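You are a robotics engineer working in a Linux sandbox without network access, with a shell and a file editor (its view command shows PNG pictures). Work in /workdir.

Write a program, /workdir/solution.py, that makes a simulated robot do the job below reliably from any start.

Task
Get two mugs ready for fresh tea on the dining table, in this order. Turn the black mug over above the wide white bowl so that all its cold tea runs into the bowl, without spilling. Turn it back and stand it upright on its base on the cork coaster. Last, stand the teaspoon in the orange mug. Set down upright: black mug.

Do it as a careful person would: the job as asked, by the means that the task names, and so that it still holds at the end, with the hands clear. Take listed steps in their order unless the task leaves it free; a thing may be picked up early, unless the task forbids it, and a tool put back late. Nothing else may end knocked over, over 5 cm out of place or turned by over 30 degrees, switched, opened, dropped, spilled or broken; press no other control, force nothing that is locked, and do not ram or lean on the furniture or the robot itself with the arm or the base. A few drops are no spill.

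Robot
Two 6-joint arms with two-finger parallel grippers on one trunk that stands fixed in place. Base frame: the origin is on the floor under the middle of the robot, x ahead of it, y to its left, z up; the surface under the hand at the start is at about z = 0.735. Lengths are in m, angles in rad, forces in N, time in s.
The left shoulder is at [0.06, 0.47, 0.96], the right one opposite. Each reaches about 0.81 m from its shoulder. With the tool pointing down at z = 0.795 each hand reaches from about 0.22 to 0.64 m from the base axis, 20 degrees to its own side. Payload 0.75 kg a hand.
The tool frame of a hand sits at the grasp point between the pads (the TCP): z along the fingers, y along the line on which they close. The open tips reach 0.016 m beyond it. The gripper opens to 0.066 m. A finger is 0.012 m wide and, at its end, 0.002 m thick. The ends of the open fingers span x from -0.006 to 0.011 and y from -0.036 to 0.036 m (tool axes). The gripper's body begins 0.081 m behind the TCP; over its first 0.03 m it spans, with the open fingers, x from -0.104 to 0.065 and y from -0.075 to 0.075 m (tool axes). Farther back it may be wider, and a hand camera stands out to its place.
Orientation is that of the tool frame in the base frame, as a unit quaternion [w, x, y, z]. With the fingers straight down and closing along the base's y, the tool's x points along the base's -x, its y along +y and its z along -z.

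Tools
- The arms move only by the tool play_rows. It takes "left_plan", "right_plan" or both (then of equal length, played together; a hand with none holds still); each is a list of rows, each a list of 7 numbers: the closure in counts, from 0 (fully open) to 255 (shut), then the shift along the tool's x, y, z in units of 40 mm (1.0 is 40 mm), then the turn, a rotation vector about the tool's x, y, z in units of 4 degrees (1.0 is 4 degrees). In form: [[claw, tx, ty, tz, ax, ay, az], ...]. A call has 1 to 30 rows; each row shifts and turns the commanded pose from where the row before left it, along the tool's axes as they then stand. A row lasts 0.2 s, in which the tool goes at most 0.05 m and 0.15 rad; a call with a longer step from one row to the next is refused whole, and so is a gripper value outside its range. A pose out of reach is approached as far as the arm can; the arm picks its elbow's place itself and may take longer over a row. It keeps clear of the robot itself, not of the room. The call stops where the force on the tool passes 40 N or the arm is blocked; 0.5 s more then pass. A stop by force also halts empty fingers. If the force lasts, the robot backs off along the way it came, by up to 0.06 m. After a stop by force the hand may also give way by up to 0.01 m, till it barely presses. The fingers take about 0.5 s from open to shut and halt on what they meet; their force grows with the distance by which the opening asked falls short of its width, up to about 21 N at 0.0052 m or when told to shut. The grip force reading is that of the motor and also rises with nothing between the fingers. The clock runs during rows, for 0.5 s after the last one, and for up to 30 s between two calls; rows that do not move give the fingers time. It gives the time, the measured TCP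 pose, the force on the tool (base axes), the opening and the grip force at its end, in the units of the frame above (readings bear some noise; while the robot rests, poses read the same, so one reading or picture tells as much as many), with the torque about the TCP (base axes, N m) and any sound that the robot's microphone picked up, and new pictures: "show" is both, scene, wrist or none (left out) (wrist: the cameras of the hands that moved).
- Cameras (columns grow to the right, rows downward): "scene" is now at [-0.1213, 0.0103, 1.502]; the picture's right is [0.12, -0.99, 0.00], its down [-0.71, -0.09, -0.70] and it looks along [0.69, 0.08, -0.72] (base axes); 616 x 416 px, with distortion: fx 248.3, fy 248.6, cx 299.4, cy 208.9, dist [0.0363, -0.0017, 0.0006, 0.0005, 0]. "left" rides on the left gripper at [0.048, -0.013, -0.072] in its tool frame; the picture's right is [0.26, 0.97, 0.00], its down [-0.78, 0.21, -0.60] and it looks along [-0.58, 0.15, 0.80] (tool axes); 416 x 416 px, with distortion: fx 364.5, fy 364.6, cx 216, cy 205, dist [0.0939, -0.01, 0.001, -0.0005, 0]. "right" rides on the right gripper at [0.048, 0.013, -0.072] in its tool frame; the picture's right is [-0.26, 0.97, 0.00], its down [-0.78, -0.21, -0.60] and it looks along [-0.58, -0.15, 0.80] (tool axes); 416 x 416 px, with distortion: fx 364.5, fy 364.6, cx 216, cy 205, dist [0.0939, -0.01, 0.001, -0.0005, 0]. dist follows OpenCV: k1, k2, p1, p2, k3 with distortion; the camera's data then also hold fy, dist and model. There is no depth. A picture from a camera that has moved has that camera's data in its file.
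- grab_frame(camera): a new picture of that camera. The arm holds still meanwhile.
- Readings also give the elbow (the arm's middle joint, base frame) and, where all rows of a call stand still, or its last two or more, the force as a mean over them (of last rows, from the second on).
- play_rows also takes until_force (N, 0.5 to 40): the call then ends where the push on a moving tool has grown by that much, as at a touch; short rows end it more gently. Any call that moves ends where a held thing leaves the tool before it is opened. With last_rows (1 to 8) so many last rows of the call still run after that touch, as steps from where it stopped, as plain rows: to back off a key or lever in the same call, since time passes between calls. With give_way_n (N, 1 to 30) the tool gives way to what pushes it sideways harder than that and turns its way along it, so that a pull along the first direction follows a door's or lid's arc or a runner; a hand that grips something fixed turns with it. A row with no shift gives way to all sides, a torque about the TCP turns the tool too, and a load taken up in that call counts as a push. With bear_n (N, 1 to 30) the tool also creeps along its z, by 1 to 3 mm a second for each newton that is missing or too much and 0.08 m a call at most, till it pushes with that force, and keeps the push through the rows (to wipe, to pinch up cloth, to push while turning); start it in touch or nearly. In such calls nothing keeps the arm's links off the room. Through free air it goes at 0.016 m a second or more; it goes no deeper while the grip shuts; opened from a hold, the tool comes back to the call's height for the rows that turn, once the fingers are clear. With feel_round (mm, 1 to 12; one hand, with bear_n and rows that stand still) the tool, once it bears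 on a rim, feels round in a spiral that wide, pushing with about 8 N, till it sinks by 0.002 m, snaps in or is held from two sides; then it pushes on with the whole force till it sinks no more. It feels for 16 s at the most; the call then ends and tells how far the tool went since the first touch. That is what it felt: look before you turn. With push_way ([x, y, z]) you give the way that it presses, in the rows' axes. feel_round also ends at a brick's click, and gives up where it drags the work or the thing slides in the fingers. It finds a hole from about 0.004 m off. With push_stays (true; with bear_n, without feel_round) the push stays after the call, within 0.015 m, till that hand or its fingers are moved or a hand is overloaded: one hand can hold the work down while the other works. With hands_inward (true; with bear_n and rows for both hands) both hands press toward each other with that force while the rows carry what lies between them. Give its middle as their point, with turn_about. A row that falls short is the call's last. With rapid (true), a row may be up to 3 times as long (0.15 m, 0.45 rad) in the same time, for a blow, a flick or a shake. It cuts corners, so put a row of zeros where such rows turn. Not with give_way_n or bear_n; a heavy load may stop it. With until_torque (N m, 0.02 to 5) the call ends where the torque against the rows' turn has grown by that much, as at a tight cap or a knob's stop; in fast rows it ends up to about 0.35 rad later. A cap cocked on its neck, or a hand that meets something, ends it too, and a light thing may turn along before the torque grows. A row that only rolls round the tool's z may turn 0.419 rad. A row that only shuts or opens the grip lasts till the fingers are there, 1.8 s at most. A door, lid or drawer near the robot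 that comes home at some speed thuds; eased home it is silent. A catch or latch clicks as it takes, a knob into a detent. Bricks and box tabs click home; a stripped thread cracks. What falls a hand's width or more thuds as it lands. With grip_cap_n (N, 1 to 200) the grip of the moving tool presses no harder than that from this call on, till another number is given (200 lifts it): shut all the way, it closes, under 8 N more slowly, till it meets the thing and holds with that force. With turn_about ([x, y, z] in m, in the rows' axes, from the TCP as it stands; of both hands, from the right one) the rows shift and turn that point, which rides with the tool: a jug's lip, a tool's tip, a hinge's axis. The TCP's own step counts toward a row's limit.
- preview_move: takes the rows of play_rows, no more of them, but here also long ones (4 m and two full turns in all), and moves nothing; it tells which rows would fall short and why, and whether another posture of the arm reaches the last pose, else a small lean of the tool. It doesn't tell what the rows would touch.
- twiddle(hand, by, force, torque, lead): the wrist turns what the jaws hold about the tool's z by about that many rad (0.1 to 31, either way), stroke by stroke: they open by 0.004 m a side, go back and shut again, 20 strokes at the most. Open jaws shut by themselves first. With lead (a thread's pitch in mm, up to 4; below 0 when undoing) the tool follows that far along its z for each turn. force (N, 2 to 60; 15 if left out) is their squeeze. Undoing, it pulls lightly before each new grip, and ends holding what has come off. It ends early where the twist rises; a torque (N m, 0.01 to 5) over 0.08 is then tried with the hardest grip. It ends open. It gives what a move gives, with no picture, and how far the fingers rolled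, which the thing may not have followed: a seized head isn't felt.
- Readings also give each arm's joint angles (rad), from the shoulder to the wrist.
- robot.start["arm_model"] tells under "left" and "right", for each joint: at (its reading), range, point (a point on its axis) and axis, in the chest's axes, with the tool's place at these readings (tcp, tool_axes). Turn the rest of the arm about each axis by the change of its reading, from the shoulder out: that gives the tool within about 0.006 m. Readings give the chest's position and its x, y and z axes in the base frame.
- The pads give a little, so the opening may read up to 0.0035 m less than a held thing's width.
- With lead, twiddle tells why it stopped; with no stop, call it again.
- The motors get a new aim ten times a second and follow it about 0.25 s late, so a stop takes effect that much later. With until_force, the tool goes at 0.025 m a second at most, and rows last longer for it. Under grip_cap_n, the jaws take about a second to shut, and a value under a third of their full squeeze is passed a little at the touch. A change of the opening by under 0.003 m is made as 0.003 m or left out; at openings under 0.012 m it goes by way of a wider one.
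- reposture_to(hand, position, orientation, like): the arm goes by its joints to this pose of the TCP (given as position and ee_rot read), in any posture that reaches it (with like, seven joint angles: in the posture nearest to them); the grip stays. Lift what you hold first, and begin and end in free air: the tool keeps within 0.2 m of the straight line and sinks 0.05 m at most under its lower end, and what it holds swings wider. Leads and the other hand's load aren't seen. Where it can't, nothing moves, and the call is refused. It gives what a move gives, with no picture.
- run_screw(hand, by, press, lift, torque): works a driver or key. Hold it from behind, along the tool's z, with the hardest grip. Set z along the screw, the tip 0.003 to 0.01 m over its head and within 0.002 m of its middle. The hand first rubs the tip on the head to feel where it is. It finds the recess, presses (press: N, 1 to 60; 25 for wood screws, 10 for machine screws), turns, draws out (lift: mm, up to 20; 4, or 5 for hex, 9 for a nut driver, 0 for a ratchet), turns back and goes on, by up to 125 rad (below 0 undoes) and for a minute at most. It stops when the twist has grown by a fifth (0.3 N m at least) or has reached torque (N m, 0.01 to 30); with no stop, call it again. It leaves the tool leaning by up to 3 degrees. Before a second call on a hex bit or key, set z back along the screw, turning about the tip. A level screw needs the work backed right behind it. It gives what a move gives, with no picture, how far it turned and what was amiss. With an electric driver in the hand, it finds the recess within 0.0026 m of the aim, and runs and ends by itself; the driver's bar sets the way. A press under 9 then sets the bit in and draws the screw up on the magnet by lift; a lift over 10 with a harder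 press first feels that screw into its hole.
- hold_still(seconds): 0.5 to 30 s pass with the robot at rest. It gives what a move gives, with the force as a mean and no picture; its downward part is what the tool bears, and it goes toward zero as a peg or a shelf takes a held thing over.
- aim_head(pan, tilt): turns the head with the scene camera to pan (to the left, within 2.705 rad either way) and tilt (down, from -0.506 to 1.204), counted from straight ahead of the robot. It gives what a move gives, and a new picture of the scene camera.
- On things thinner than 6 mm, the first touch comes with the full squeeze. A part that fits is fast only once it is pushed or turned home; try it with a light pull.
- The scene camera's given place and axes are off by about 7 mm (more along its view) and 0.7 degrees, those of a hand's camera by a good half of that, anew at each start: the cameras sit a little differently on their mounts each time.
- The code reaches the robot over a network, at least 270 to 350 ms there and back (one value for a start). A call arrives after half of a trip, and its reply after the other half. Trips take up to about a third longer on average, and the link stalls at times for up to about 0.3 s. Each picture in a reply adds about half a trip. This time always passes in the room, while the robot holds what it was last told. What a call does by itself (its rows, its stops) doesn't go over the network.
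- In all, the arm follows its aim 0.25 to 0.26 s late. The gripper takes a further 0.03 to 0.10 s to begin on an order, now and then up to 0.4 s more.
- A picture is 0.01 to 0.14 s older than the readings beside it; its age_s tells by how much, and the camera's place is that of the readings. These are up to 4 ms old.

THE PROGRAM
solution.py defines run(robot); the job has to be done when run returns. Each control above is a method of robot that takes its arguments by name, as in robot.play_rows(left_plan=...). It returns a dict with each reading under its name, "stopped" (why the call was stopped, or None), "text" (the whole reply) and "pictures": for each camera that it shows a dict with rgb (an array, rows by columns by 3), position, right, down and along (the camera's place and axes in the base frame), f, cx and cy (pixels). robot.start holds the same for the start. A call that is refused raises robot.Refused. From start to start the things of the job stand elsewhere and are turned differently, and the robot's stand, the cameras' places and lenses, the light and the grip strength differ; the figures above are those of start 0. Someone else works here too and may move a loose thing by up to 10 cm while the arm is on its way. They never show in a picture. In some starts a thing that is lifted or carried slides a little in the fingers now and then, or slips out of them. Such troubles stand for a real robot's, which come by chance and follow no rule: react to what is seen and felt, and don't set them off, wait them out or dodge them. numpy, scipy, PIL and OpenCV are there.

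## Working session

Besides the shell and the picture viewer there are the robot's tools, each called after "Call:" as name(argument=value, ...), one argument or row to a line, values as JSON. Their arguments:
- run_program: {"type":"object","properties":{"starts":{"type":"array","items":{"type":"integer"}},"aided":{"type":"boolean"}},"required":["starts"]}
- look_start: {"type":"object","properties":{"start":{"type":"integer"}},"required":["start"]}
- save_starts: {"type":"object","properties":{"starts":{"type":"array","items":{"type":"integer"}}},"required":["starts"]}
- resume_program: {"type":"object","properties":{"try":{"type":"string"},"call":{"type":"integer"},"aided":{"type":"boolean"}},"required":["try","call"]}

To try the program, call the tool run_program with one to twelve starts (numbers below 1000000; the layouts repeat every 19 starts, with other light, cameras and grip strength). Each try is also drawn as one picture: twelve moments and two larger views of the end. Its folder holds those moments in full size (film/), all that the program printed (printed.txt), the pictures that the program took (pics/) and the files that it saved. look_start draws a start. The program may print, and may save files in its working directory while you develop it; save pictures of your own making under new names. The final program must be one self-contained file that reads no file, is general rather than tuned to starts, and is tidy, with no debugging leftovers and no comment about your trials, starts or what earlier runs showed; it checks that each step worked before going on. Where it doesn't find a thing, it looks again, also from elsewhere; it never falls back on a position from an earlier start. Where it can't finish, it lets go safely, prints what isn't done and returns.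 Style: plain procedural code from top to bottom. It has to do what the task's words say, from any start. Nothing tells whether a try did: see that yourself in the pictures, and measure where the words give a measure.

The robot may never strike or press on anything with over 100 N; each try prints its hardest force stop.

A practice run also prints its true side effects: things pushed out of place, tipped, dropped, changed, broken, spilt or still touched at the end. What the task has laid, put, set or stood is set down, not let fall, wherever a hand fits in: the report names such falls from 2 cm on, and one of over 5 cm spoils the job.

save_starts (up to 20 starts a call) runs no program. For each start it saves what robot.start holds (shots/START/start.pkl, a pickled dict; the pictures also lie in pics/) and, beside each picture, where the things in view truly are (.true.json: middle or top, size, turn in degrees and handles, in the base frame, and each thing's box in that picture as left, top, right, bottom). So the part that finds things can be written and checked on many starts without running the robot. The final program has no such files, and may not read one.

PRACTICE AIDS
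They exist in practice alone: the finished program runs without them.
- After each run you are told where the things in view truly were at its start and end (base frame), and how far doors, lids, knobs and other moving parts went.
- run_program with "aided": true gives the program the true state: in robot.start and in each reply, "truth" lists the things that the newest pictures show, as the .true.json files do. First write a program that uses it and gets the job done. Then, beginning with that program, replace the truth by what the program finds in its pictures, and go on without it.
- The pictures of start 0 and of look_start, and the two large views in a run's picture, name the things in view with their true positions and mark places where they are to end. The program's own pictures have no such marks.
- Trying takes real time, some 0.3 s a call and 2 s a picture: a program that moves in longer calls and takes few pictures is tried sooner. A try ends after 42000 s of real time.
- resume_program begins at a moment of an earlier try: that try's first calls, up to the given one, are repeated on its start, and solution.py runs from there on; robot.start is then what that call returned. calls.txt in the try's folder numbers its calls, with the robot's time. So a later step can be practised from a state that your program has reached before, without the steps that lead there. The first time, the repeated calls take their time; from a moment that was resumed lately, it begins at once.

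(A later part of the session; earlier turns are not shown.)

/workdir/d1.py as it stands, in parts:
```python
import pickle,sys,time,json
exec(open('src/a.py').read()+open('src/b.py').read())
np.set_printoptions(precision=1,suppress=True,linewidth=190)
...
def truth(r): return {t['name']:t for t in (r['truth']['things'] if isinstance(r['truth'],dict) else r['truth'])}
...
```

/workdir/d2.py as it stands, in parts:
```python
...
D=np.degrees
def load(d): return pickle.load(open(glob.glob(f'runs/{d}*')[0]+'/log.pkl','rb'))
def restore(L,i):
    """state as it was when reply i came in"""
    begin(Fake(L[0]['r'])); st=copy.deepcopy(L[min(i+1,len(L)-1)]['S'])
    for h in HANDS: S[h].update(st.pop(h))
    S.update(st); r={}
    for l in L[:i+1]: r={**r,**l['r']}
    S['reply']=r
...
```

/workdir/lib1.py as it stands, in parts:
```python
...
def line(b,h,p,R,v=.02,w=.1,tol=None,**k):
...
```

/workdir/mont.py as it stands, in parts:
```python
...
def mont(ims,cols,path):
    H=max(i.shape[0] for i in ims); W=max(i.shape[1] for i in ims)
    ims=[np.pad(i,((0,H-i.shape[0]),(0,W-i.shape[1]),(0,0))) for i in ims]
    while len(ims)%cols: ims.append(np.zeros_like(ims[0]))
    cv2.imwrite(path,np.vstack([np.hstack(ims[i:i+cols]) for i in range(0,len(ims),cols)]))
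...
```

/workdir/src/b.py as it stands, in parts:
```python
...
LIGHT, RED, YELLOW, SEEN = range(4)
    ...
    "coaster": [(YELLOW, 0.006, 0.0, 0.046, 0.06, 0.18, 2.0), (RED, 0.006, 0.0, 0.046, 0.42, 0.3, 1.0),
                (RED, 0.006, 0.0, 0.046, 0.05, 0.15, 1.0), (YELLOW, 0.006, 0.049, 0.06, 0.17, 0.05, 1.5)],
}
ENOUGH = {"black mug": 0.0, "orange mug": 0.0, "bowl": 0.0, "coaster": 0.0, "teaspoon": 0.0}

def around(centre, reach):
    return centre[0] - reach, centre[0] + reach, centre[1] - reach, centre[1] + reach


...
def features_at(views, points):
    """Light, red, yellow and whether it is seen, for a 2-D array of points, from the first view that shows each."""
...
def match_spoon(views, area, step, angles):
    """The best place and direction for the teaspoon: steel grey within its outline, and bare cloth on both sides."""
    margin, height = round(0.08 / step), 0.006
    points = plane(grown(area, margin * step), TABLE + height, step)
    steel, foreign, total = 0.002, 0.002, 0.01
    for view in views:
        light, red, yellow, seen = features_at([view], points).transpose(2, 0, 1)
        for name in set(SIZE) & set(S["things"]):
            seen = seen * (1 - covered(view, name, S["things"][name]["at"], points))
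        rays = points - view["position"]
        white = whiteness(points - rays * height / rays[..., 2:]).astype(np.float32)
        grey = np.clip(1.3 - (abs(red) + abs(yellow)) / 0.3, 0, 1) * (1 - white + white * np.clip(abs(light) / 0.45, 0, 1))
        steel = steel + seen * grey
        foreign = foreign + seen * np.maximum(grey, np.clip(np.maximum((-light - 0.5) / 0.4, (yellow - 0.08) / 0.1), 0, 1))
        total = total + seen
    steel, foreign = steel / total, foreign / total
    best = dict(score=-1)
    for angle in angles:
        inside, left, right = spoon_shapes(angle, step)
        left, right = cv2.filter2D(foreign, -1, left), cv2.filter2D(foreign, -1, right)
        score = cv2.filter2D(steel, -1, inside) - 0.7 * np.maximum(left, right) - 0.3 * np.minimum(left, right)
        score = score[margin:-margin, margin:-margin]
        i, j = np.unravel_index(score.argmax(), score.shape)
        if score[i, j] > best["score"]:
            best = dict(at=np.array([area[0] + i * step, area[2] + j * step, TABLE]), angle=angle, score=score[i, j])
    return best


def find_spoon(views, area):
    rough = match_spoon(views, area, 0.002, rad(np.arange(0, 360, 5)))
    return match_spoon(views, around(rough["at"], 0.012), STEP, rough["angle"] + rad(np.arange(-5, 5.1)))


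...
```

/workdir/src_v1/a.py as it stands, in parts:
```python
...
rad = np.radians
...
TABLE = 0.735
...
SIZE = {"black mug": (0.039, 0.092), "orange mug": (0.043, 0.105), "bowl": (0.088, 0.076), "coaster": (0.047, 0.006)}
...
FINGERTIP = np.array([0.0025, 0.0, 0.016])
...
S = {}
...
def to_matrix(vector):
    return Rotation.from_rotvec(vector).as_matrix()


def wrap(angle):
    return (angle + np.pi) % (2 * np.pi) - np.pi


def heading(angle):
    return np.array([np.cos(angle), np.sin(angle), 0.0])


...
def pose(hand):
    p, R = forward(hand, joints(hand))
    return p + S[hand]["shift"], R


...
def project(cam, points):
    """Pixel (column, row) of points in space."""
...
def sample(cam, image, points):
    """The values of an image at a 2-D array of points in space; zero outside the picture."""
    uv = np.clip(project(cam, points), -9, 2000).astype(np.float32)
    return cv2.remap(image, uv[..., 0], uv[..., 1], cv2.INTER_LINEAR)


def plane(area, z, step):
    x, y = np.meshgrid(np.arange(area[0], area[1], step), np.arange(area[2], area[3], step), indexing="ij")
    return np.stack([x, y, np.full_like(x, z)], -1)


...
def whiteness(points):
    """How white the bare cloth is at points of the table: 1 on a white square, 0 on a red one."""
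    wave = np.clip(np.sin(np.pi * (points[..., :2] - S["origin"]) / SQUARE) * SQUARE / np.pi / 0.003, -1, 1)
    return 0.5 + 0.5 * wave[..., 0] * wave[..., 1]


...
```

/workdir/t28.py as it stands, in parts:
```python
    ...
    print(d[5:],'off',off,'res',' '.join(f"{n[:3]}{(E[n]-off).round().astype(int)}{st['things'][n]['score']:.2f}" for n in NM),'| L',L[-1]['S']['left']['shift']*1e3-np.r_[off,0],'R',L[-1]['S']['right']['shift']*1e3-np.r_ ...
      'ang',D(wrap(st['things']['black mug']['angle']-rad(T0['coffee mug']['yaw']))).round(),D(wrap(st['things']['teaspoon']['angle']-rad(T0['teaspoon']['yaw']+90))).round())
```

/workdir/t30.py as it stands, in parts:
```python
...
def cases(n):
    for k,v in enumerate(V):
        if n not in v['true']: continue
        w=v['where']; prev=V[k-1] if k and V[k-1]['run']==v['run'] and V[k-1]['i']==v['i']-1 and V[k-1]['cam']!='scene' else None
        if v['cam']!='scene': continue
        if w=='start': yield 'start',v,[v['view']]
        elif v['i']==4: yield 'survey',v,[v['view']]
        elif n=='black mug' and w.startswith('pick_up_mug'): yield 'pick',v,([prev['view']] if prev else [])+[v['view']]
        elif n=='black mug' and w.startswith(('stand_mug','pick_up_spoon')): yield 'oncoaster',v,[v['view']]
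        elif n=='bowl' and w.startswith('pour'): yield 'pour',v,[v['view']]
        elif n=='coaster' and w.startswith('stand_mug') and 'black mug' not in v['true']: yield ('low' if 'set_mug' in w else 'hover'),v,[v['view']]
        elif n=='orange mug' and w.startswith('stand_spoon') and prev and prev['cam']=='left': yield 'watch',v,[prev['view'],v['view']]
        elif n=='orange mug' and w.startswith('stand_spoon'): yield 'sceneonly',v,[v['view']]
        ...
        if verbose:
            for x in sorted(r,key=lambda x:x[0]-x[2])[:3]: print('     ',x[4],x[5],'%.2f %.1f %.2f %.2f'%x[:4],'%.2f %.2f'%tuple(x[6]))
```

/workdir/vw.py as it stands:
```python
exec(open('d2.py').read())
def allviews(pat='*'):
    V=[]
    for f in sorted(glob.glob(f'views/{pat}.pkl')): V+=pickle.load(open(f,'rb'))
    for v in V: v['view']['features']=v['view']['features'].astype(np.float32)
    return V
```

```bash
cd /workdir; sed -i "s/for x in sorted(r,key=lambda x:x\[0\]-x\[2\])\[:3\]/for x in sorted(r,key=lambda x:x[0]-x[2])[:2]+sorted(r,key=lambda x:-x[3])[:6:2]/" t30.py; (python t30.py "black mug,bowl" v > v/o1.txt & python t30.py "orange mug,coaster" v > v/o2.txt; wait); cat v/o1.txt v/o2.txt | grep -A5 "survey\|start N\|pour" | grep -v "^--"
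```

```text
black mug survey N16 true 0.77 0.79 0.87 0.90 | err 1.28 1.60 2.05 | far false 0.72 0.73 0.74 | margin 0.04 0.06 0.15
      012_start2 4 0.77 0.1 0.74 0.74 0.68 -0.46
      009_start2 4 0.77 0.1 0.74 0.74 0.68 -0.46
      012_start2 4 0.77 0.1 0.74 0.74 0.68 -0.46
      012_start11 4 0.90 1.0 0.73 0.73 0.69 -0.42
      012_start12 4 0.89 1.3 0.73 0.73 0.67 -0.36
black mug start N39 true 0.74 0.78 0.82 0.91 | err 2.24 3.98 4.74 | far false 0.69 0.72 0.73 | margin 0.05 0.07 0.13
      shot117 0 0.74 1.1 0.69 0.69 0.65 -0.42
      shot107 0 0.78 3.4 0.73 0.73 0.67 -0.37
      shot113 0 0.79 2.3 0.73 0.73 0.67 -0.35
      shot106 0 0.81 2.0 0.73 0.73 0.65 -0.40
      shot112 0 0.81 4.7 0.72 0.72 0.67 -0.43
bowl survey N16 true 0.87 0.88 0.90 0.92 | err 2.27 5.36 6.16 | far false 0.74 0.75 0.77 | margin 0.06 0.06 0.10
      012_start8 4 0.87 3.7 0.81 0.72 0.78 0.52
      012_start11 4 0.89 1.0 0.83 0.75 0.36 -0.03
      009_start0 4 0.91 5.0 0.80 0.77 0.78 -0.53
      012_start9 4 0.90 5.7 0.80 0.75 0.36 -0.03
      009_start1 4 0.92 1.1 0.81 0.75 0.37 -0.02
bowl pour N57 true 0.73 0.83 0.88 0.92 | err 5.00 7.37 14.14 | far false 0.73 0.75 0.78 | margin -0.01 0.03 0.08
      012_start9 26 0.73 14.1 0.74 0.71 0.45 -0.10
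      012_start9 24 0.76 12.1 0.76 0.72 0.36 -0.03
      012_start3 23 0.91 5.0 0.82 0.78 0.55 -0.06
      012_start12 26 0.90 2.2 0.80 0.76 0.62 -0.02
      009_start0 20 0.91 5.0 0.80 0.76 0.49 -0.01
bowl start N39 true 0.82 0.88 0.90 0.93 | err 2.55 5.00 6.71 | far false 0.75 0.77 0.78 | margin 0.02 0.05 0.09
      shot8 0 0.85 6.7 0.83 0.71 0.57 0.02
      shot10 0 0.84 1.0 0.79 0.75 0.49 -0.04
      shot110 0 0.90 1.6 0.83 0.78 0.75 0.48
      shot114 0 0.91 5.0 0.80 0.77 0.78 -0.54
      shot109 0 0.91 2.7 0.81 0.77 0.53 -0.01
orange mug survey N16 true 0.76 0.82 0.89 0.92 | err 1.34 3.20 4.07 | far false 0.50 0.54 0.55 | margin 0.13 0.14 0.18
      012_start4 4 0.76 0.5 0.63 0.52 0.22 0.51
      012_start6 4 0.79 0.5 0.65 0.46 0.23 0.43
      012_start9 4 0.92 0.0 0.73 0.55 0.56 -0.21
      012_start2 4 0.89 4.1 0.74 0.54 0.52 -0.26
      012_start4 4 0.76 0.5 0.63 0.52 0.22 0.51
orange mug start N39 true 0.47 0.56 0.80 0.92 | err 2.33 22.48 24.96 | far false 0.59 0.61 0.63 | margin -0.11 -0.03 0.12
      shot17 0 0.47 16.7 0.59 0.59 0.78 -0.43
      shot15 0 0.53 25.0 0.63 0.63 0.65 -0.51
      shot15 0 0.53 25.0 0.63 0.63 0.65 -0.51
      shot10 0 0.85 0.5 0.70 0.62 0.66 -0.24
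      shot115 0 0.86 1.0 0.72 0.61 0.60 -0.22
coaster survey N16 true 0.95 0.97 0.98 0.99 | err 1.01 1.89 2.07 | far false 0.88 0.89 0.90 | margin 0.06 0.08 0.10
      012_start8 4 0.95 1.8 0.89 0.89 0.73 -0.22
      012_start9 4 0.97 1.0 0.89 0.89 0.74 -0.26
      012_start6 4 0.98 1.0 0.90 0.90 0.63 -0.31
      012_start8 4 0.95 1.8 0.89 0.89 0.73 -0.22
      009_start0 4 0.96 1.0 0.88 0.88 0.58 -0.23
coaster start N39 true 0.45 0.78 0.97 0.99 | err 1.58 3.78 25.00 | far false 0.81 0.88 0.91 | margin -0.29 -0.06 0.13
      shot17 0 0.45 25.0 0.75 0.75 0.23 0.54
      shot112 0 0.58 4.5 0.76 0.76 0.26 0.54
      shot6 0 0.97 1.0 0.91 0.91 0.63 -0.31
      shot8 0 0.87 1.0 0.88 0.88 0.73 -0.22
      shot103 0 0.98 1.0 0.88 0.88 0.73 -0.22
```

```bash
cd /workdir; cat > t31.py <<'E'
exec(open('vw.py').read())
V=[v for v in allviews() if v['cam']=='scene' and (v['i']==4 or v['where']=='start') and 'teaspoon' in v['true']]
sel=[v for v in V if v['i']==4 and v['run'][:3]=='012']+[v for v in V if v['run'].startswith('shot1') and len(v['run'])==7][:12]
ims=[]
for v in sel:
    S['origin']=v['origin']; view=v['view']; P=plane(around(v['true']['teaspoon'][0],.09),TABLE+.006,.001)[:180,:180]
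    rgb=sample(view,view['rgb'],P); l,r,y,s=features_at([view],P).transpose(2,0,1)
    rays=P-view['position']; white=whiteness(P-rays*.006/rays[...,2:])
    grey=np.clip(1.3-(abs(r)+abs(y))/.3,0,1)*(1-white+white*np.clip(abs(l)/.45,0,1))
    ims.append(np.hstack([rgb[...,::-1],np.repeat((grey*s*255).astype(np.uint8)[...,None],3,2)])[::-1].copy()); cv2.putText(ims[-1],v['run'],(2,12),0,.45,(0,255,0))
mont(ims,5,'v/m.png')
E
python t31.py
```

```text
(no output)
```

View /workdir/v/m.png

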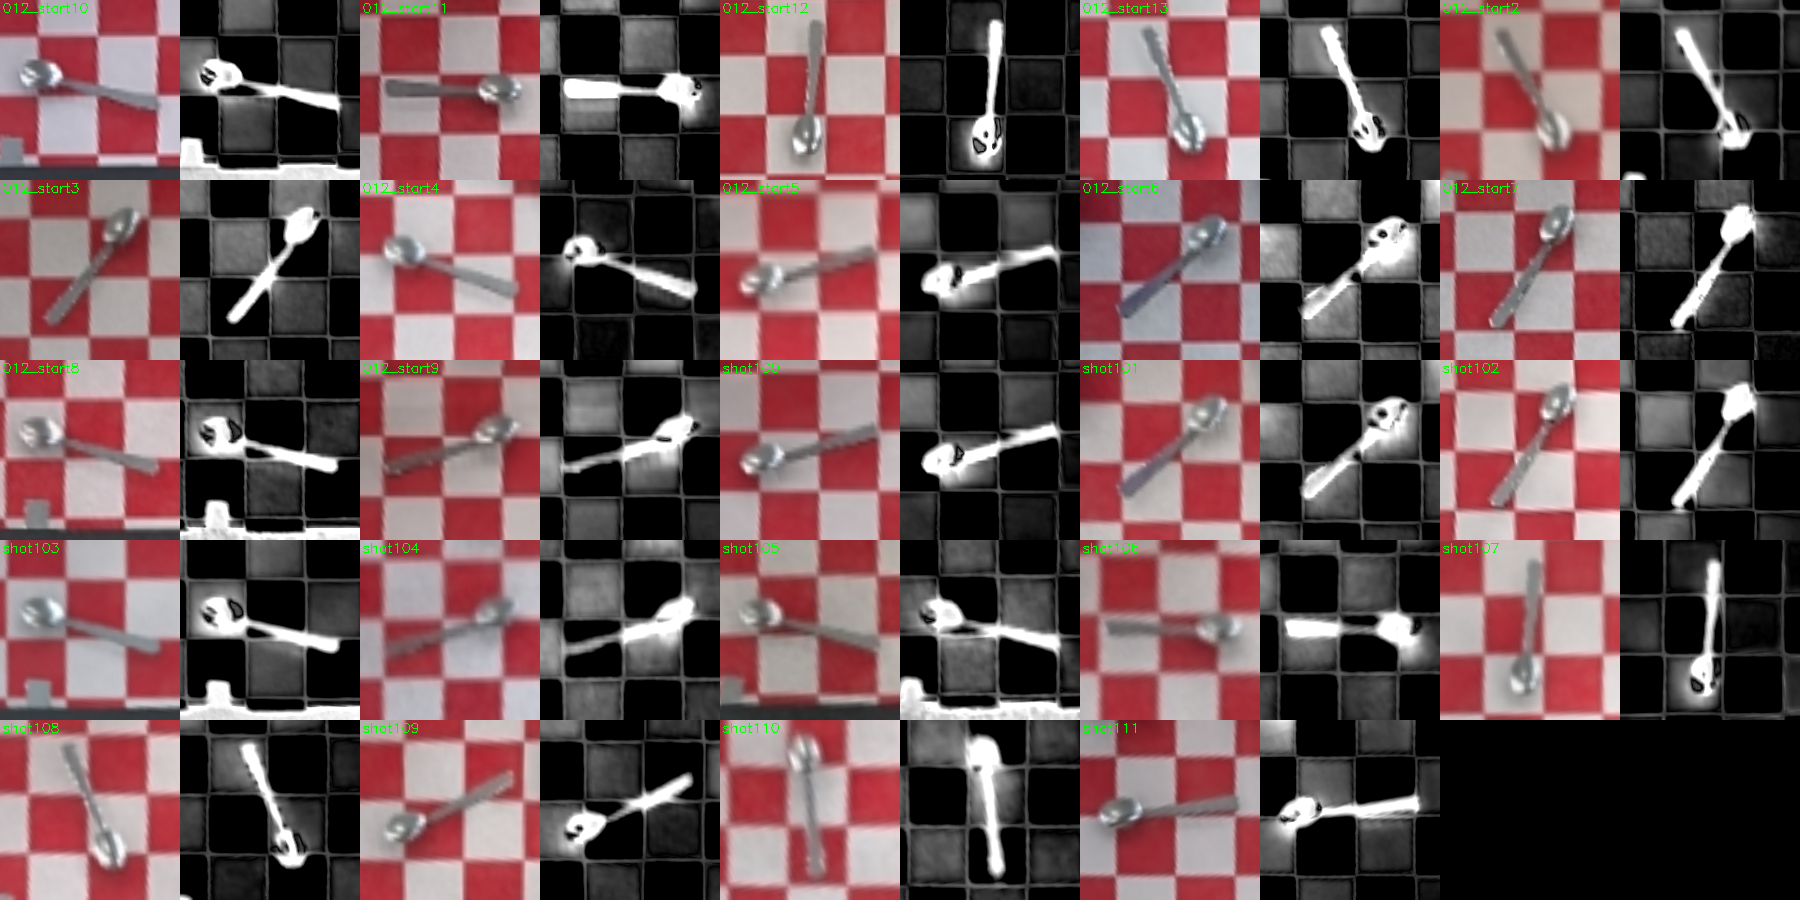

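```bash
cd /workdir; python - <<'E'
b=open('src/b.py').read()
b=b.replace('''        grey = np.clip(1.3 - (abs(red) + abs(yellow)) / 0.3, 0, 1) * (1 - white + white * np.clip(abs(light) / 0.45, 0, 1))
''','''        shade = cv2.medianBlur(np.clip(128 + 100 * light, 0, 255).astype(np.uint8), 2 * round(0.025 / step) + 1) / np.float32(100) - 1.28
        grey = np.clip(1.3 - (abs(red) + abs(yellow)) / 0.3, 0, 1) * (1 - white + white * np.clip(abs(light - shade) / 0.3 - 0.25, 0, 1))
''')
b=b.replace('''(RED, 0.006, 0.0, 0.046, 0.05, 0.15, 1.0), (YELLOW''','''(LIGHT, 0.006, 0.0, 0.046, -0.9, -0.5, 1.0), (YELLOW''')
open('src/b.py','w').write(b)
E
cat > t32.py <<'E'
exec(open('vw.py').read())
cv2.setNumThreads(1)
V=allviews(); n='teaspoon'; R={}
for k,v in enumerate(V):
    if n not in v['true'] or v['cam']!='scene' or k%2!=int(sys.argv[1]): continue
    w=v['where']; prev=V[k-1] if V[k-1]['run']==v['run'] and V[k-1]['i']==v['i']-1 and V[k-1]['cam']=='right' else None
    if w=='start': kind='start'
    elif v['i']==4: kind='survey'
    elif w.startswith('pick_up_spoon') and prev: kind='pick'
    else: continue
    views=([prev['view']] if prev else [])+[v['view']]
    S['origin']=v['origin']; S['things']={m:dict(at=np.r_[a,TABLE]) for m,(a,y) in v['true'].items() if m!=n}; at,yaw=v['true'][n]
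    area=around(at,.13) if prev else (.22,.66,-.54,.1)
    t=find_spoon(views,area); e=np.linalg.norm(t['at'][:2]-at)*1e3; ea=D(wrap(t['angle']-yaw-np.pi/2))
    # hide the spoon
    hid=[]
    for vv in views:
        f=vv['features'].copy(); m=np.ones(f.shape[:2],np.uint8); a,b=project(vv,np.array([np.r_[at,.741]+s*.05*heading(yaw+np.pi/2) for s in(-1,1)])).astype(int)
        cv2.line(m,tuple(map(int,a)),tuple(map(int,b)),0,int(.045*vv['f']/np.linalg.norm(vv['position']-np.r_[at,.74]))); hid.append(dict(vv,features=f*m[...,None]))
    f=find_spoon(hid,area); print(kind,v['run'],v['i'],'%.2f %.1f %.0f false %.2f'%(t['score'],e,ea,f['score']),'%.2f %.2f'%tuple(f['at'][:2]))
E
cat > sum32.py <<'E'
import numpy as np
R=[l.split() for f in('v/o1.txt','v/o2.txt') for l in open(f)]
for k in('survey','start','pick'):
    r=[x for x in R if x[0]==k]; a=np.array([[float(x[i]) for i in(3,4,5,7)] for x in r]); a[:,2]=abs(a[:,2])
    print(k,len(r),'true',np.percentile(a[:,0],[0,10,50]).round(2),'err',np.percentile(a[:,1],[50,90,100]).round(1),'ang',np.percentile(a[:,2],[50,90,100]),'false',np.percentile(a[:,3],[50,90,100]).round(2))
    for x in sorted(r,key=lambda x:float(x[3]))[:3]+sorted(r,key=lambda x:-float(x[7]))[:2]: print('   ',*x)
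E
(python t32.py 0 > v/o1.txt & python t32.py 1 > v/o2.txt; wait); python sum32.py
```

```text
survey 16 true [0.4  0.46 0.57] err [2.  3.8 5.1] ang [2.  2.5 3. ] false [0.15 0.2  0.22]
    survey 012_start9 4 0.40 0.4 -3 false 0.12 0.27 -0.43
    survey 012_start5 4 0.45 2.8 1 false 0.21 0.29 -0.32
    survey 012_start6 4 0.47 5.1 -1 false 0.20 0.28 -0.38
    survey 012_start4 4 0.55 0.0 2 false 0.22 0.29 -0.28
    survey 012_start5 4 0.45 2.8 1 false 0.21 0.29 -0.32
start 39 true [0.36 0.42 0.53] err [2.2 5.  6.1] ang [1. 2. 4.] false [0.2  0.3  0.48]
    start shot115 0 0.36 6.1 -1 false 0.20 0.64 0.09
    start shot114 0 0.38 4.0 -2 false 0.13 0.62 -0.28
    start shot104 0 0.39 3.2 -2 false 0.32 0.62 -0.17
    start shot15 0 0.77 4.5 -1 false 0.48 0.57 -0.29
    start shot112 0 0.44 2.2 1 false 0.35 0.57 0.07
pick 18 true [0.47 0.49 0.65] err [2.6 4.1 4.2] ang [1.  2.3 3. ] false [0.26 0.38 0.45]
    pick 012_start9 65 0.47 1.0 0 false 0.34 0.58 -0.38
    pick 012_start9 62 0.48 1.4 -1 false 0.27 0.53 -0.39
    pick 009_start1 54 0.50 3.0 0 false 0.28 0.43 -0.38
    pick 009_start3 56 0.66 3.6 0 false 0.45 0.50 -0.35
    pick 012_start3 64 0.67 3.6 -1 false 0.42 0.50 -0.34
```

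```bash
cd /workdir; cat > t33.py <<'E'
exec(open('vw.py').read())
V=[v for v in allviews('0*') if v['cam']=='scene' and v['where'].startswith('stand_mug') and 'black mug' not in v['true'] and 'search' not in v['where']]
ims=[]
for v in V:
    c=np.array(v['T']['coffee mug']['centre'])+np.r_[v['off'],0]; u=project(v['view'],c).astype(int); k=int(v['view']['f']*.22)
    im=cv2.resize(v['view']['rgb'][u[1]-k:u[1]+k,u[0]-k:u[0]+k,::-1],(330,330),interpolation=cv2.INTER_CUBIC)
    cv2.putText(im,f"{v['run']} {v['i']} t{v['T']['coffee mug']['tilt']}",(2,12),0,.45,(0,255,0)); ims.append(im)
mont(ims,6,'v/m.png')
T=V[0]['T']; L=load('012_start3'); t=truth(L[0]['r'])['coffee mug']; print(t)
E
python t33.py
```

```text
{'name': 'coffee mug', 'centre': [0.298, 0.166, 0.781], 'size': [0.117, 0.078, 0.092], 'yaw': -134.0, 'tilt': 0, 'foot_top_z': [0.735, 0.827], 'handles': [[0.263, 0.128, 0.787]]}
```

View /workdir/v/m.png

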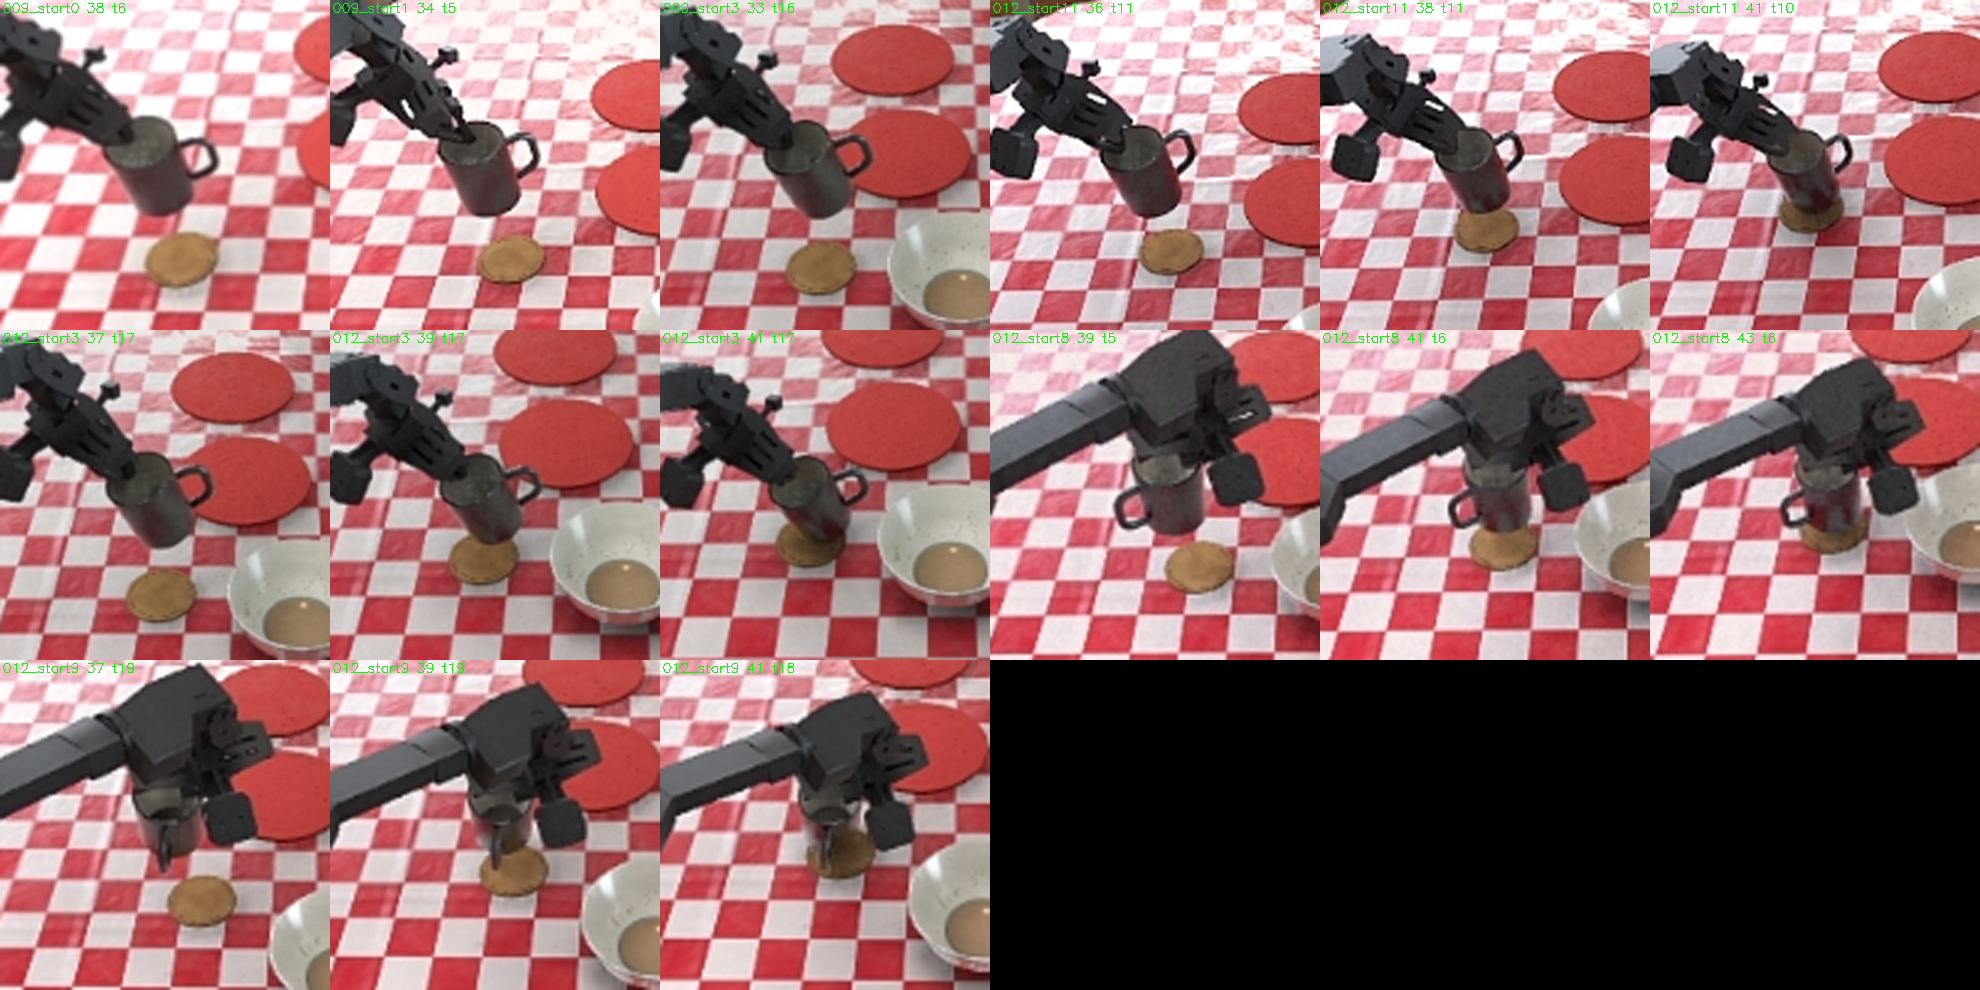

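```bash
cd /workdir; cat > hold.py <<'E'
def mug_outlines(eye, bases, ups):
    """Points on the outline that the black mug shows to an eye, and outward normals, for each of many poses."""
    radius, height = SIZE["black mug"]
    side = np.cross(ups, eye - bases)
    side /= np.linalg.norm(side, axis=1, keepdims=True)
    axes = np.stack([side, np.cross(side, ups), ups], 1)
    arc = [(np.cos(a), np.sin(a)) for a in rad(np.arange(10, 171, 10))]
    wall = [(s, z) for s in (-1, 1) for z in np.linspace(0.01, height - 0.005, 10)]
    points = ([[FOOT * c, FOOT * s, FZ] for c, s in arc] + [[radius * c, -radius * s, height] for c, s in arc]
              + [[radius * s, 0, z] for s, z in wall])
    normals = [[c, 0.7 * s, -0.7 * s] for c, s in arc] + [[c, -0.7 * s, 0.7 * s] for c, s in arc] + [[s, 0, 0] for s, _ in wall]
    return bases[:, None] + np.array(points) @ axes, np.array(normals) @ axes


def measure_hold(view):
    """Find how the mug has swung and slid in the fingers, from its dark outline in the scene camera's view."""
    hold, (p, R) = S["hold"], pose("left")
    image = cv2.GaussianBlur(np.log(view["rgb"][..., 0].astype(np.float32) + 25), (0, 0), 0.6)
    pivot, base, up = p + R @ FINGERTIP / 2, p + R @ hold["base"], R @ hold["up"]
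    spread = np.array([0.2, 0.2, 0.0, SL, SL, SL])
    noise, best = np.random.default_rng(0), np.zeros(6)
    for scale, gap in ((1, 0.006), (0.5, 0.004), (0.25, 0.004), (0.1, 0.004)):
        trials = best + np.r_[np.zeros((1, 6)), noise.normal(size=(3000, 6))] * spread * scale
        turns = to_matrix(trials[:, :3])
        bases, ups = pivot + turns @ (base - pivot) + trials[:, 3:], turns @ up
        points, normals = mug_outlines(view["position"], bases, ups)
        contrast = np.clip(sample(view, image, points + gap * normals) - sample(view, image, points - gap * normals), -0.2, CL).mean(1)
        i = (contrast - PW * ((trials / np.maximum(spread, 1e-6)) ** 2).sum(1)).argmax()
        best = trials[i]
    return bases[i], ups[i], contrast[i], best
E
cat > t34.py <<'E'
exec(open('vw.py').read()+open('hold.py').read())
V=[v for v in allviews('0*') if v['cam']=='scene' and 'black mug' not in v['true'] and (v['where'].startswith('stand_mug') or v['where'].startswith('pour>se') or (v['where'].startswith('pour>sc') and v['T']['coffee mug']['tilt']<12)) and v['run']!='012_start10']
LL={r:load(r) for r in {v['run'] for v in V}}
def true_pose(t,off,guess):
    c=np.array(t['centre'])+np.r_[off,0]; d=np.array(t['handles'][0])-np.array(t['centre']); th=rad(t['tilt'])
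    A=rad(np.arange(0,360,1)); U=np.c_[np.sin(th)*np.cos(A),np.sin(th)*np.sin(A),np.full(360,np.cos(th))]
    e=((U@d-.006)/.001)**2+(np.linalg.norm(U-guess,axis=1)/.15)**2; u=U[e.argmin()]; h=d-u*(u@d); h/=np.linalg.norm(h)
    return c-.0195*h-.046*u,u
for FOOT,FZ,SL,PW,CL in eval(sys.argv[1]):
  out=[]; ims=[]
  for v in V:
    restore(LL[v['run']],v['i']); b,u,c,best=measure_hold(v['view']); tb,tu=true_pose(v['T']['coffee mug'],v['off'],u); p,R=pose('left')
    out.append(np.r_[(b-tb)*1e3,D(np.linalg.norm(u-tu)),np.linalg.norm((p+R@S['hold']['base']-tb)[:2])*1e3])
    if len(sys.argv)>2: print(v['run'],v['i'],v['where'][:14],S['hold']['side'],'err',out[-1],'c %.2f'%c,'tilt',v['T']['coffee mug']['tilt'],D(np.arccos(u[2])).round(),'slide',best[3:]*1e3)
  o=np.array(out); h=np.linalg.norm(o[:,:2],axis=1)
  print((FOOT,FZ,SL,PW,CL),'mean',o[:,:3].mean(0),'horiz',np.percentile(h,[50,90,100]),'z',np.percentile(abs(o[:,2]),[50,90,100]),'ang',np.percentile(o[:,3],[50,90,100]),'before',np.percentile(o[:,4],[50,90,100]))
E
python t34.py "[(.036,.002,.004,.004,.7)]" v
```

```text
009_start0 20 pour>search>sc 1 err [-3.2 -1.1  4.1  2.7  2.2] c 0.39 tilt 2 4.0 slide [1.5 0.6 1.6]
009_start0 24 pour>scene_vie 1 err [ 1.6 -2.6  1.7  1.1  2.1] c 0.36 tilt 2 3.0 slide [-0.   2.4  0.2]
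009_start0 35 stand_mug_on_c 1 err [ 4.  -1.3 -0.7  1.8  7.3] c 0.44 tilt 6 6.0 slide [-0.7 -0.9 -1. ]
009_start0 38 stand_mug_on_c 1 err [ 6.4 -0.  -0.3  2.8  5.5] c 0.48 tilt 6 8.0 slide [ 1.   0.3 -0.8]
009_start1 16 pour>search>sc 1 err [0.3 1.1 0.1 2.  3.4] c 0.43 tilt 3 1.0 slide [2.2 0.5 0.3]
009_start1 20 pour>scene_vie 1 err [ 3.9  0.4 -1.2  4.3  3.8] c 0.41 tilt 2 5.0 slide [ 0.3 -0.5  1.2]
009_start1 31 stand_mug_on_c 1 err [0.9 1.1 0.5 1.9 6.7] c 0.44 tilt 4 2.0 slide [ 1.5 -1.1  2. ]
009_start1 34 stand_mug_on_c 1 err [-3.1 -1.9  2.5  1.   4.3] c 0.55 tilt 5 4.0 slide [-0.3  0.4  0.6]
009_start2 20 pour>search>sc 1 err [-4.9  3.2  6.2  5.5  7.3] c 0.24 tilt 5 5.0 slide [ 4.1 -0.8  3.3]
009_start2 24 pour>scene_vie 1 err [ 0.1 -0.4  1.4  1.8  5.8] c 0.39 tilt 3 3.0 slide [1.7 0.3 1.8]
009_start3 15 pour>search>sc 1 err [ 2.6  1.3 -1.1  2.   9.2] c 0.42 tilt 7 5.0 slide [ 0.5 -0.1  0.7]
009_start3 19 pour>scene_vie 1 err [ 1.4  1.   0.6  2.2 11.5] c 0.43 tilt 8 6.0 slide [ 1.4 -3.  -0.2]
009_start3 30 stand_mug_on_c 1 err [ 0.5 -1.7  0.4  1.  22.1] c 0.51 tilt 16 16.0 slide [ 1.1 -4.2  1.3]
009_start3 33 stand_mug_on_c 1 err [ 4.4 -1.5  0.4  2.2 23. ] c 0.49 tilt 16 18.0 slide [ 3.7 -3.3  0.2]
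012_start11 15 pour>search>sc 1 err [-1.7 -2.7  2.9  4.1  3.1] c 0.37 tilt 0 4.0 slide [1.8 3.4 1.5]
012_start11 19 pour>scene_vie 1 err [-2.2 -1.   3.4  2.4  2.3] c 0.46 tilt 2 4.0 slide [2.  1.4 1.4]
012_start11 33 stand_mug_on_c 1 err [ 2.4 -1.  -0.5  1.7  7. ] c 0.48 tilt 6 5.0 slide [ 0.3 -0.6  1. ]
012_start11 36 stand_mug_on_c 1 err [ 6.   0.9 -1.4  4.7 14.1] c 0.54 tilt 11 14.0 slide [ 1.4 -2.7 -1. ]
012_start11 38 stand_mug_on_c 1 err [-1.3 -1.6  3.5  1.7 14.1] c 0.46 tilt 11 10.0 slide [ 1.1 -2.5  0.2]
012_start11 41 stand_mug_on_c 1 err [ 0.8  0.1  4.5  3.7 11.9] c 0.34 tilt 10 8.0 slide [ 0.7 -1.3  0.6]
012_start12 18 pour>search>sc 1 err [ 0.5 -1.8  1.9  2.4  7.1] c 0.43 tilt 6 8.0 slide [-1.   0.3  0.8]
012_start12 22 pour>scene_vie 1 err [ 5.9 -0.6 -0.2  0.5  9.8] c 0.44 tilt 5 6.0 slide [-0.5 -3.5 -2.4]
012_start13 18 pour>search>sc 1 err [ 2.8  1.7 -1.1  0.8  6.2] c 0.37 tilt 4 4.0 slide [ 0.3 -0.2  0.4]
012_start13 22 pour>scene_vie 1 err [0.6 1.6 1.9 1.1 5.7] c 0.40 tilt 3 2.0 slide [2.  0.1 2.5]
012_start2 22 pour>search>sc 1 err [-4.4 -0.1  5.6  5.3  2.6] c 0.25 tilt 1 5.0 slide [ 2.8 -0.8  2.7]
012_start2 26 pour>scene_vie 1 err [ 7.7  0.7 -3.6  5.5  2.3] c 0.41 tilt 1 6.0 slide [ 1.3  0.8 -1.3]
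012_start3 15 pour>search>sc 1 err [ 2.1  1.5 -0.5  1.9 10.4] c 0.43 tilt 9 7.0 slide [1.5 0.4 1. ]
012_start3 19 pour>scene_vie 1 err [ 2.2 -1.5  3.1  3.7 10.2] c 0.45 tilt 9 8.0 slide [ 1.6 -1.9 -0. ]
012_start3 33 stand_mug_on_c 1 err [ 1.6 -0.9  0.4  1.6 16.2] c 0.53 tilt 11 11.0 slide [ 0.1 -4.2  1.6]
012_start3 37 stand_mug_on_c 1 err [ 1.6 -1.9  1.8  1.2 24.5] c 0.49 tilt 17 18.0 slide [ 2.5 -4.4  0.2]
012_start3 39 stand_mug_on_c 1 err [ 0.4  0.2  3.4  0.6 24.7] c 0.43 tilt 17 17.0 slide [ 2.7 -4.2  0.2]
012_start3 41 stand_mug_on_c 1 err [-1.3 -0.4  2.4  0.9 24.1] c 0.38 tilt 17 16.0 slide [ 1.5 -4.2 -0.9]
012_start4 17 pour>search>sc -1 err [-5.7  5.3  3.9  8.4  1.8] c 0.28 tilt 2 7.0 slide [-0.2 -1.3  1.8]
012_start4 21 pour>scene_vie -1 err [-8.5  9.5  4.5 11.4  1.7] c 0.34 tilt 2 12.0 slide [-2.5 -2.7 -0.5]
012_start5 16 pour>search>sc 1 err [ 9.5  2.9  1.4  4.  10.8] c 0.27 tilt 8 10.0 slide [5.  0.8 3.4]
012_start5 20 pour>scene_vie 1 err [ 2.1  2.  -0.7  0.5  9.3] c 0.46 tilt 7 7.0 slide [ 2.2  1.2 -0.3]
012_start6 16 pour>search>sc 1 err [-2.7 -1.4  5.2  5.8  2. ] c 0.39 tilt 3 7.0 slide [1.5 3.8 3.3]
012_start6 20 pour>scene_vie 1 err [4.1 2.1 0.5 1.4 2. ] c 0.41 tilt 1 2.0 slide [ 0.6  2.2 -1.1]
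012_start7 15 pour>search>sc 1 err [-1.8  0.9  3.5  1.6  3.8] c 0.31 tilt 3 4.0 slide [2.5 1.5 1.3]
012_start7 19 pour>scene_vie 1 err [1.6 2.7 3.2 1.6 5.6] c 0.45 tilt 4 3.0 slide [1.6 1.5 0.3]
012_start8 18 pour>search>sc -1 err [37.9  0.3 31.7 33.7  3.2] c 0.42 tilt 3 37.0 slide [ 1.6 -8.   4.8]
012_start8 22 pour>scene_vie -1 err [-4.1  7.9  7.4 11.5  8.6] c 0.31 tilt 4 13.0 slide [-0.  -9.9  2.3]
012_start8 36 stand_mug_on_c -1 err [1.4 9.  3.6 8.8 8.1] c 0.30 tilt 6 9.0 slide [-1.  -7.2 -0.3]
012_start8 39 stand_mug_on_c -1 err [ 2.4  2.3 -1.8  0.6  6.9] c 0.38 tilt 5 4.0 slide [ 2.6 -3.7 -0.6]
012_start8 41 stand_mug_on_c -1 err [ 5.1 -0.4 -3.6  3.6  7.6] c 0.30 tilt 6 8.0 slide [ 2.7 -3.1 -0.5]
012_start8 43 stand_mug_on_c -1 err [6.4 3.5 0.5 3.9 6.4] c 0.26 tilt 6 10.0 slide [ 2.  -4.2 -0.5]
012_start9 16 pour>search>sc -1 err [35.7  1.1 31.7 32.   6.9] c 0.41 tilt 5 37.0 slide [ 2.  -9.7  4.6]
012_start9 20 pour>scene_vie -1 err [-35.2  24.2   8.5  27.6   9.7] c 0.33 tilt 6 24.0 slide [-13.1  -1.8  -6.5]
012_start9 34 stand_mug_on_c -1 err [-37.3  35.3   1.5  34.2  17.5] c 0.31 tilt 15 23.0 slide [-5.2  5.6 -5.3]
012_start9 37 stand_mug_on_c -1 err [-2.4 -2.8  1.8  3.6 26. ] c 0.24 tilt 19 15.0 slide [2.4 2.7 2.9]
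012_start9 39 stand_mug_on_c -1 err [ 2.6 -2.5 -0.8  2.7 27.5] c 0.24 tilt 19 20.0 slide [2.5 4.4 0.9]
012_start9 41 stand_mug_on_c -1 err [27.5  6.8 14.6 23.6 26.9] c 0.30 tilt 18 41.0 slide [2.8 6.7 4.6]
(0.036, 0.002, 0.004, 0.004, 0.7) mean [1.5 1.9 3.1] horiz [ 3.4 12.4 51.3] z [ 1.8  6.2 31.7] ang [ 2.4 11.5 34.2] before [ 7.2 24.  27.5]
```

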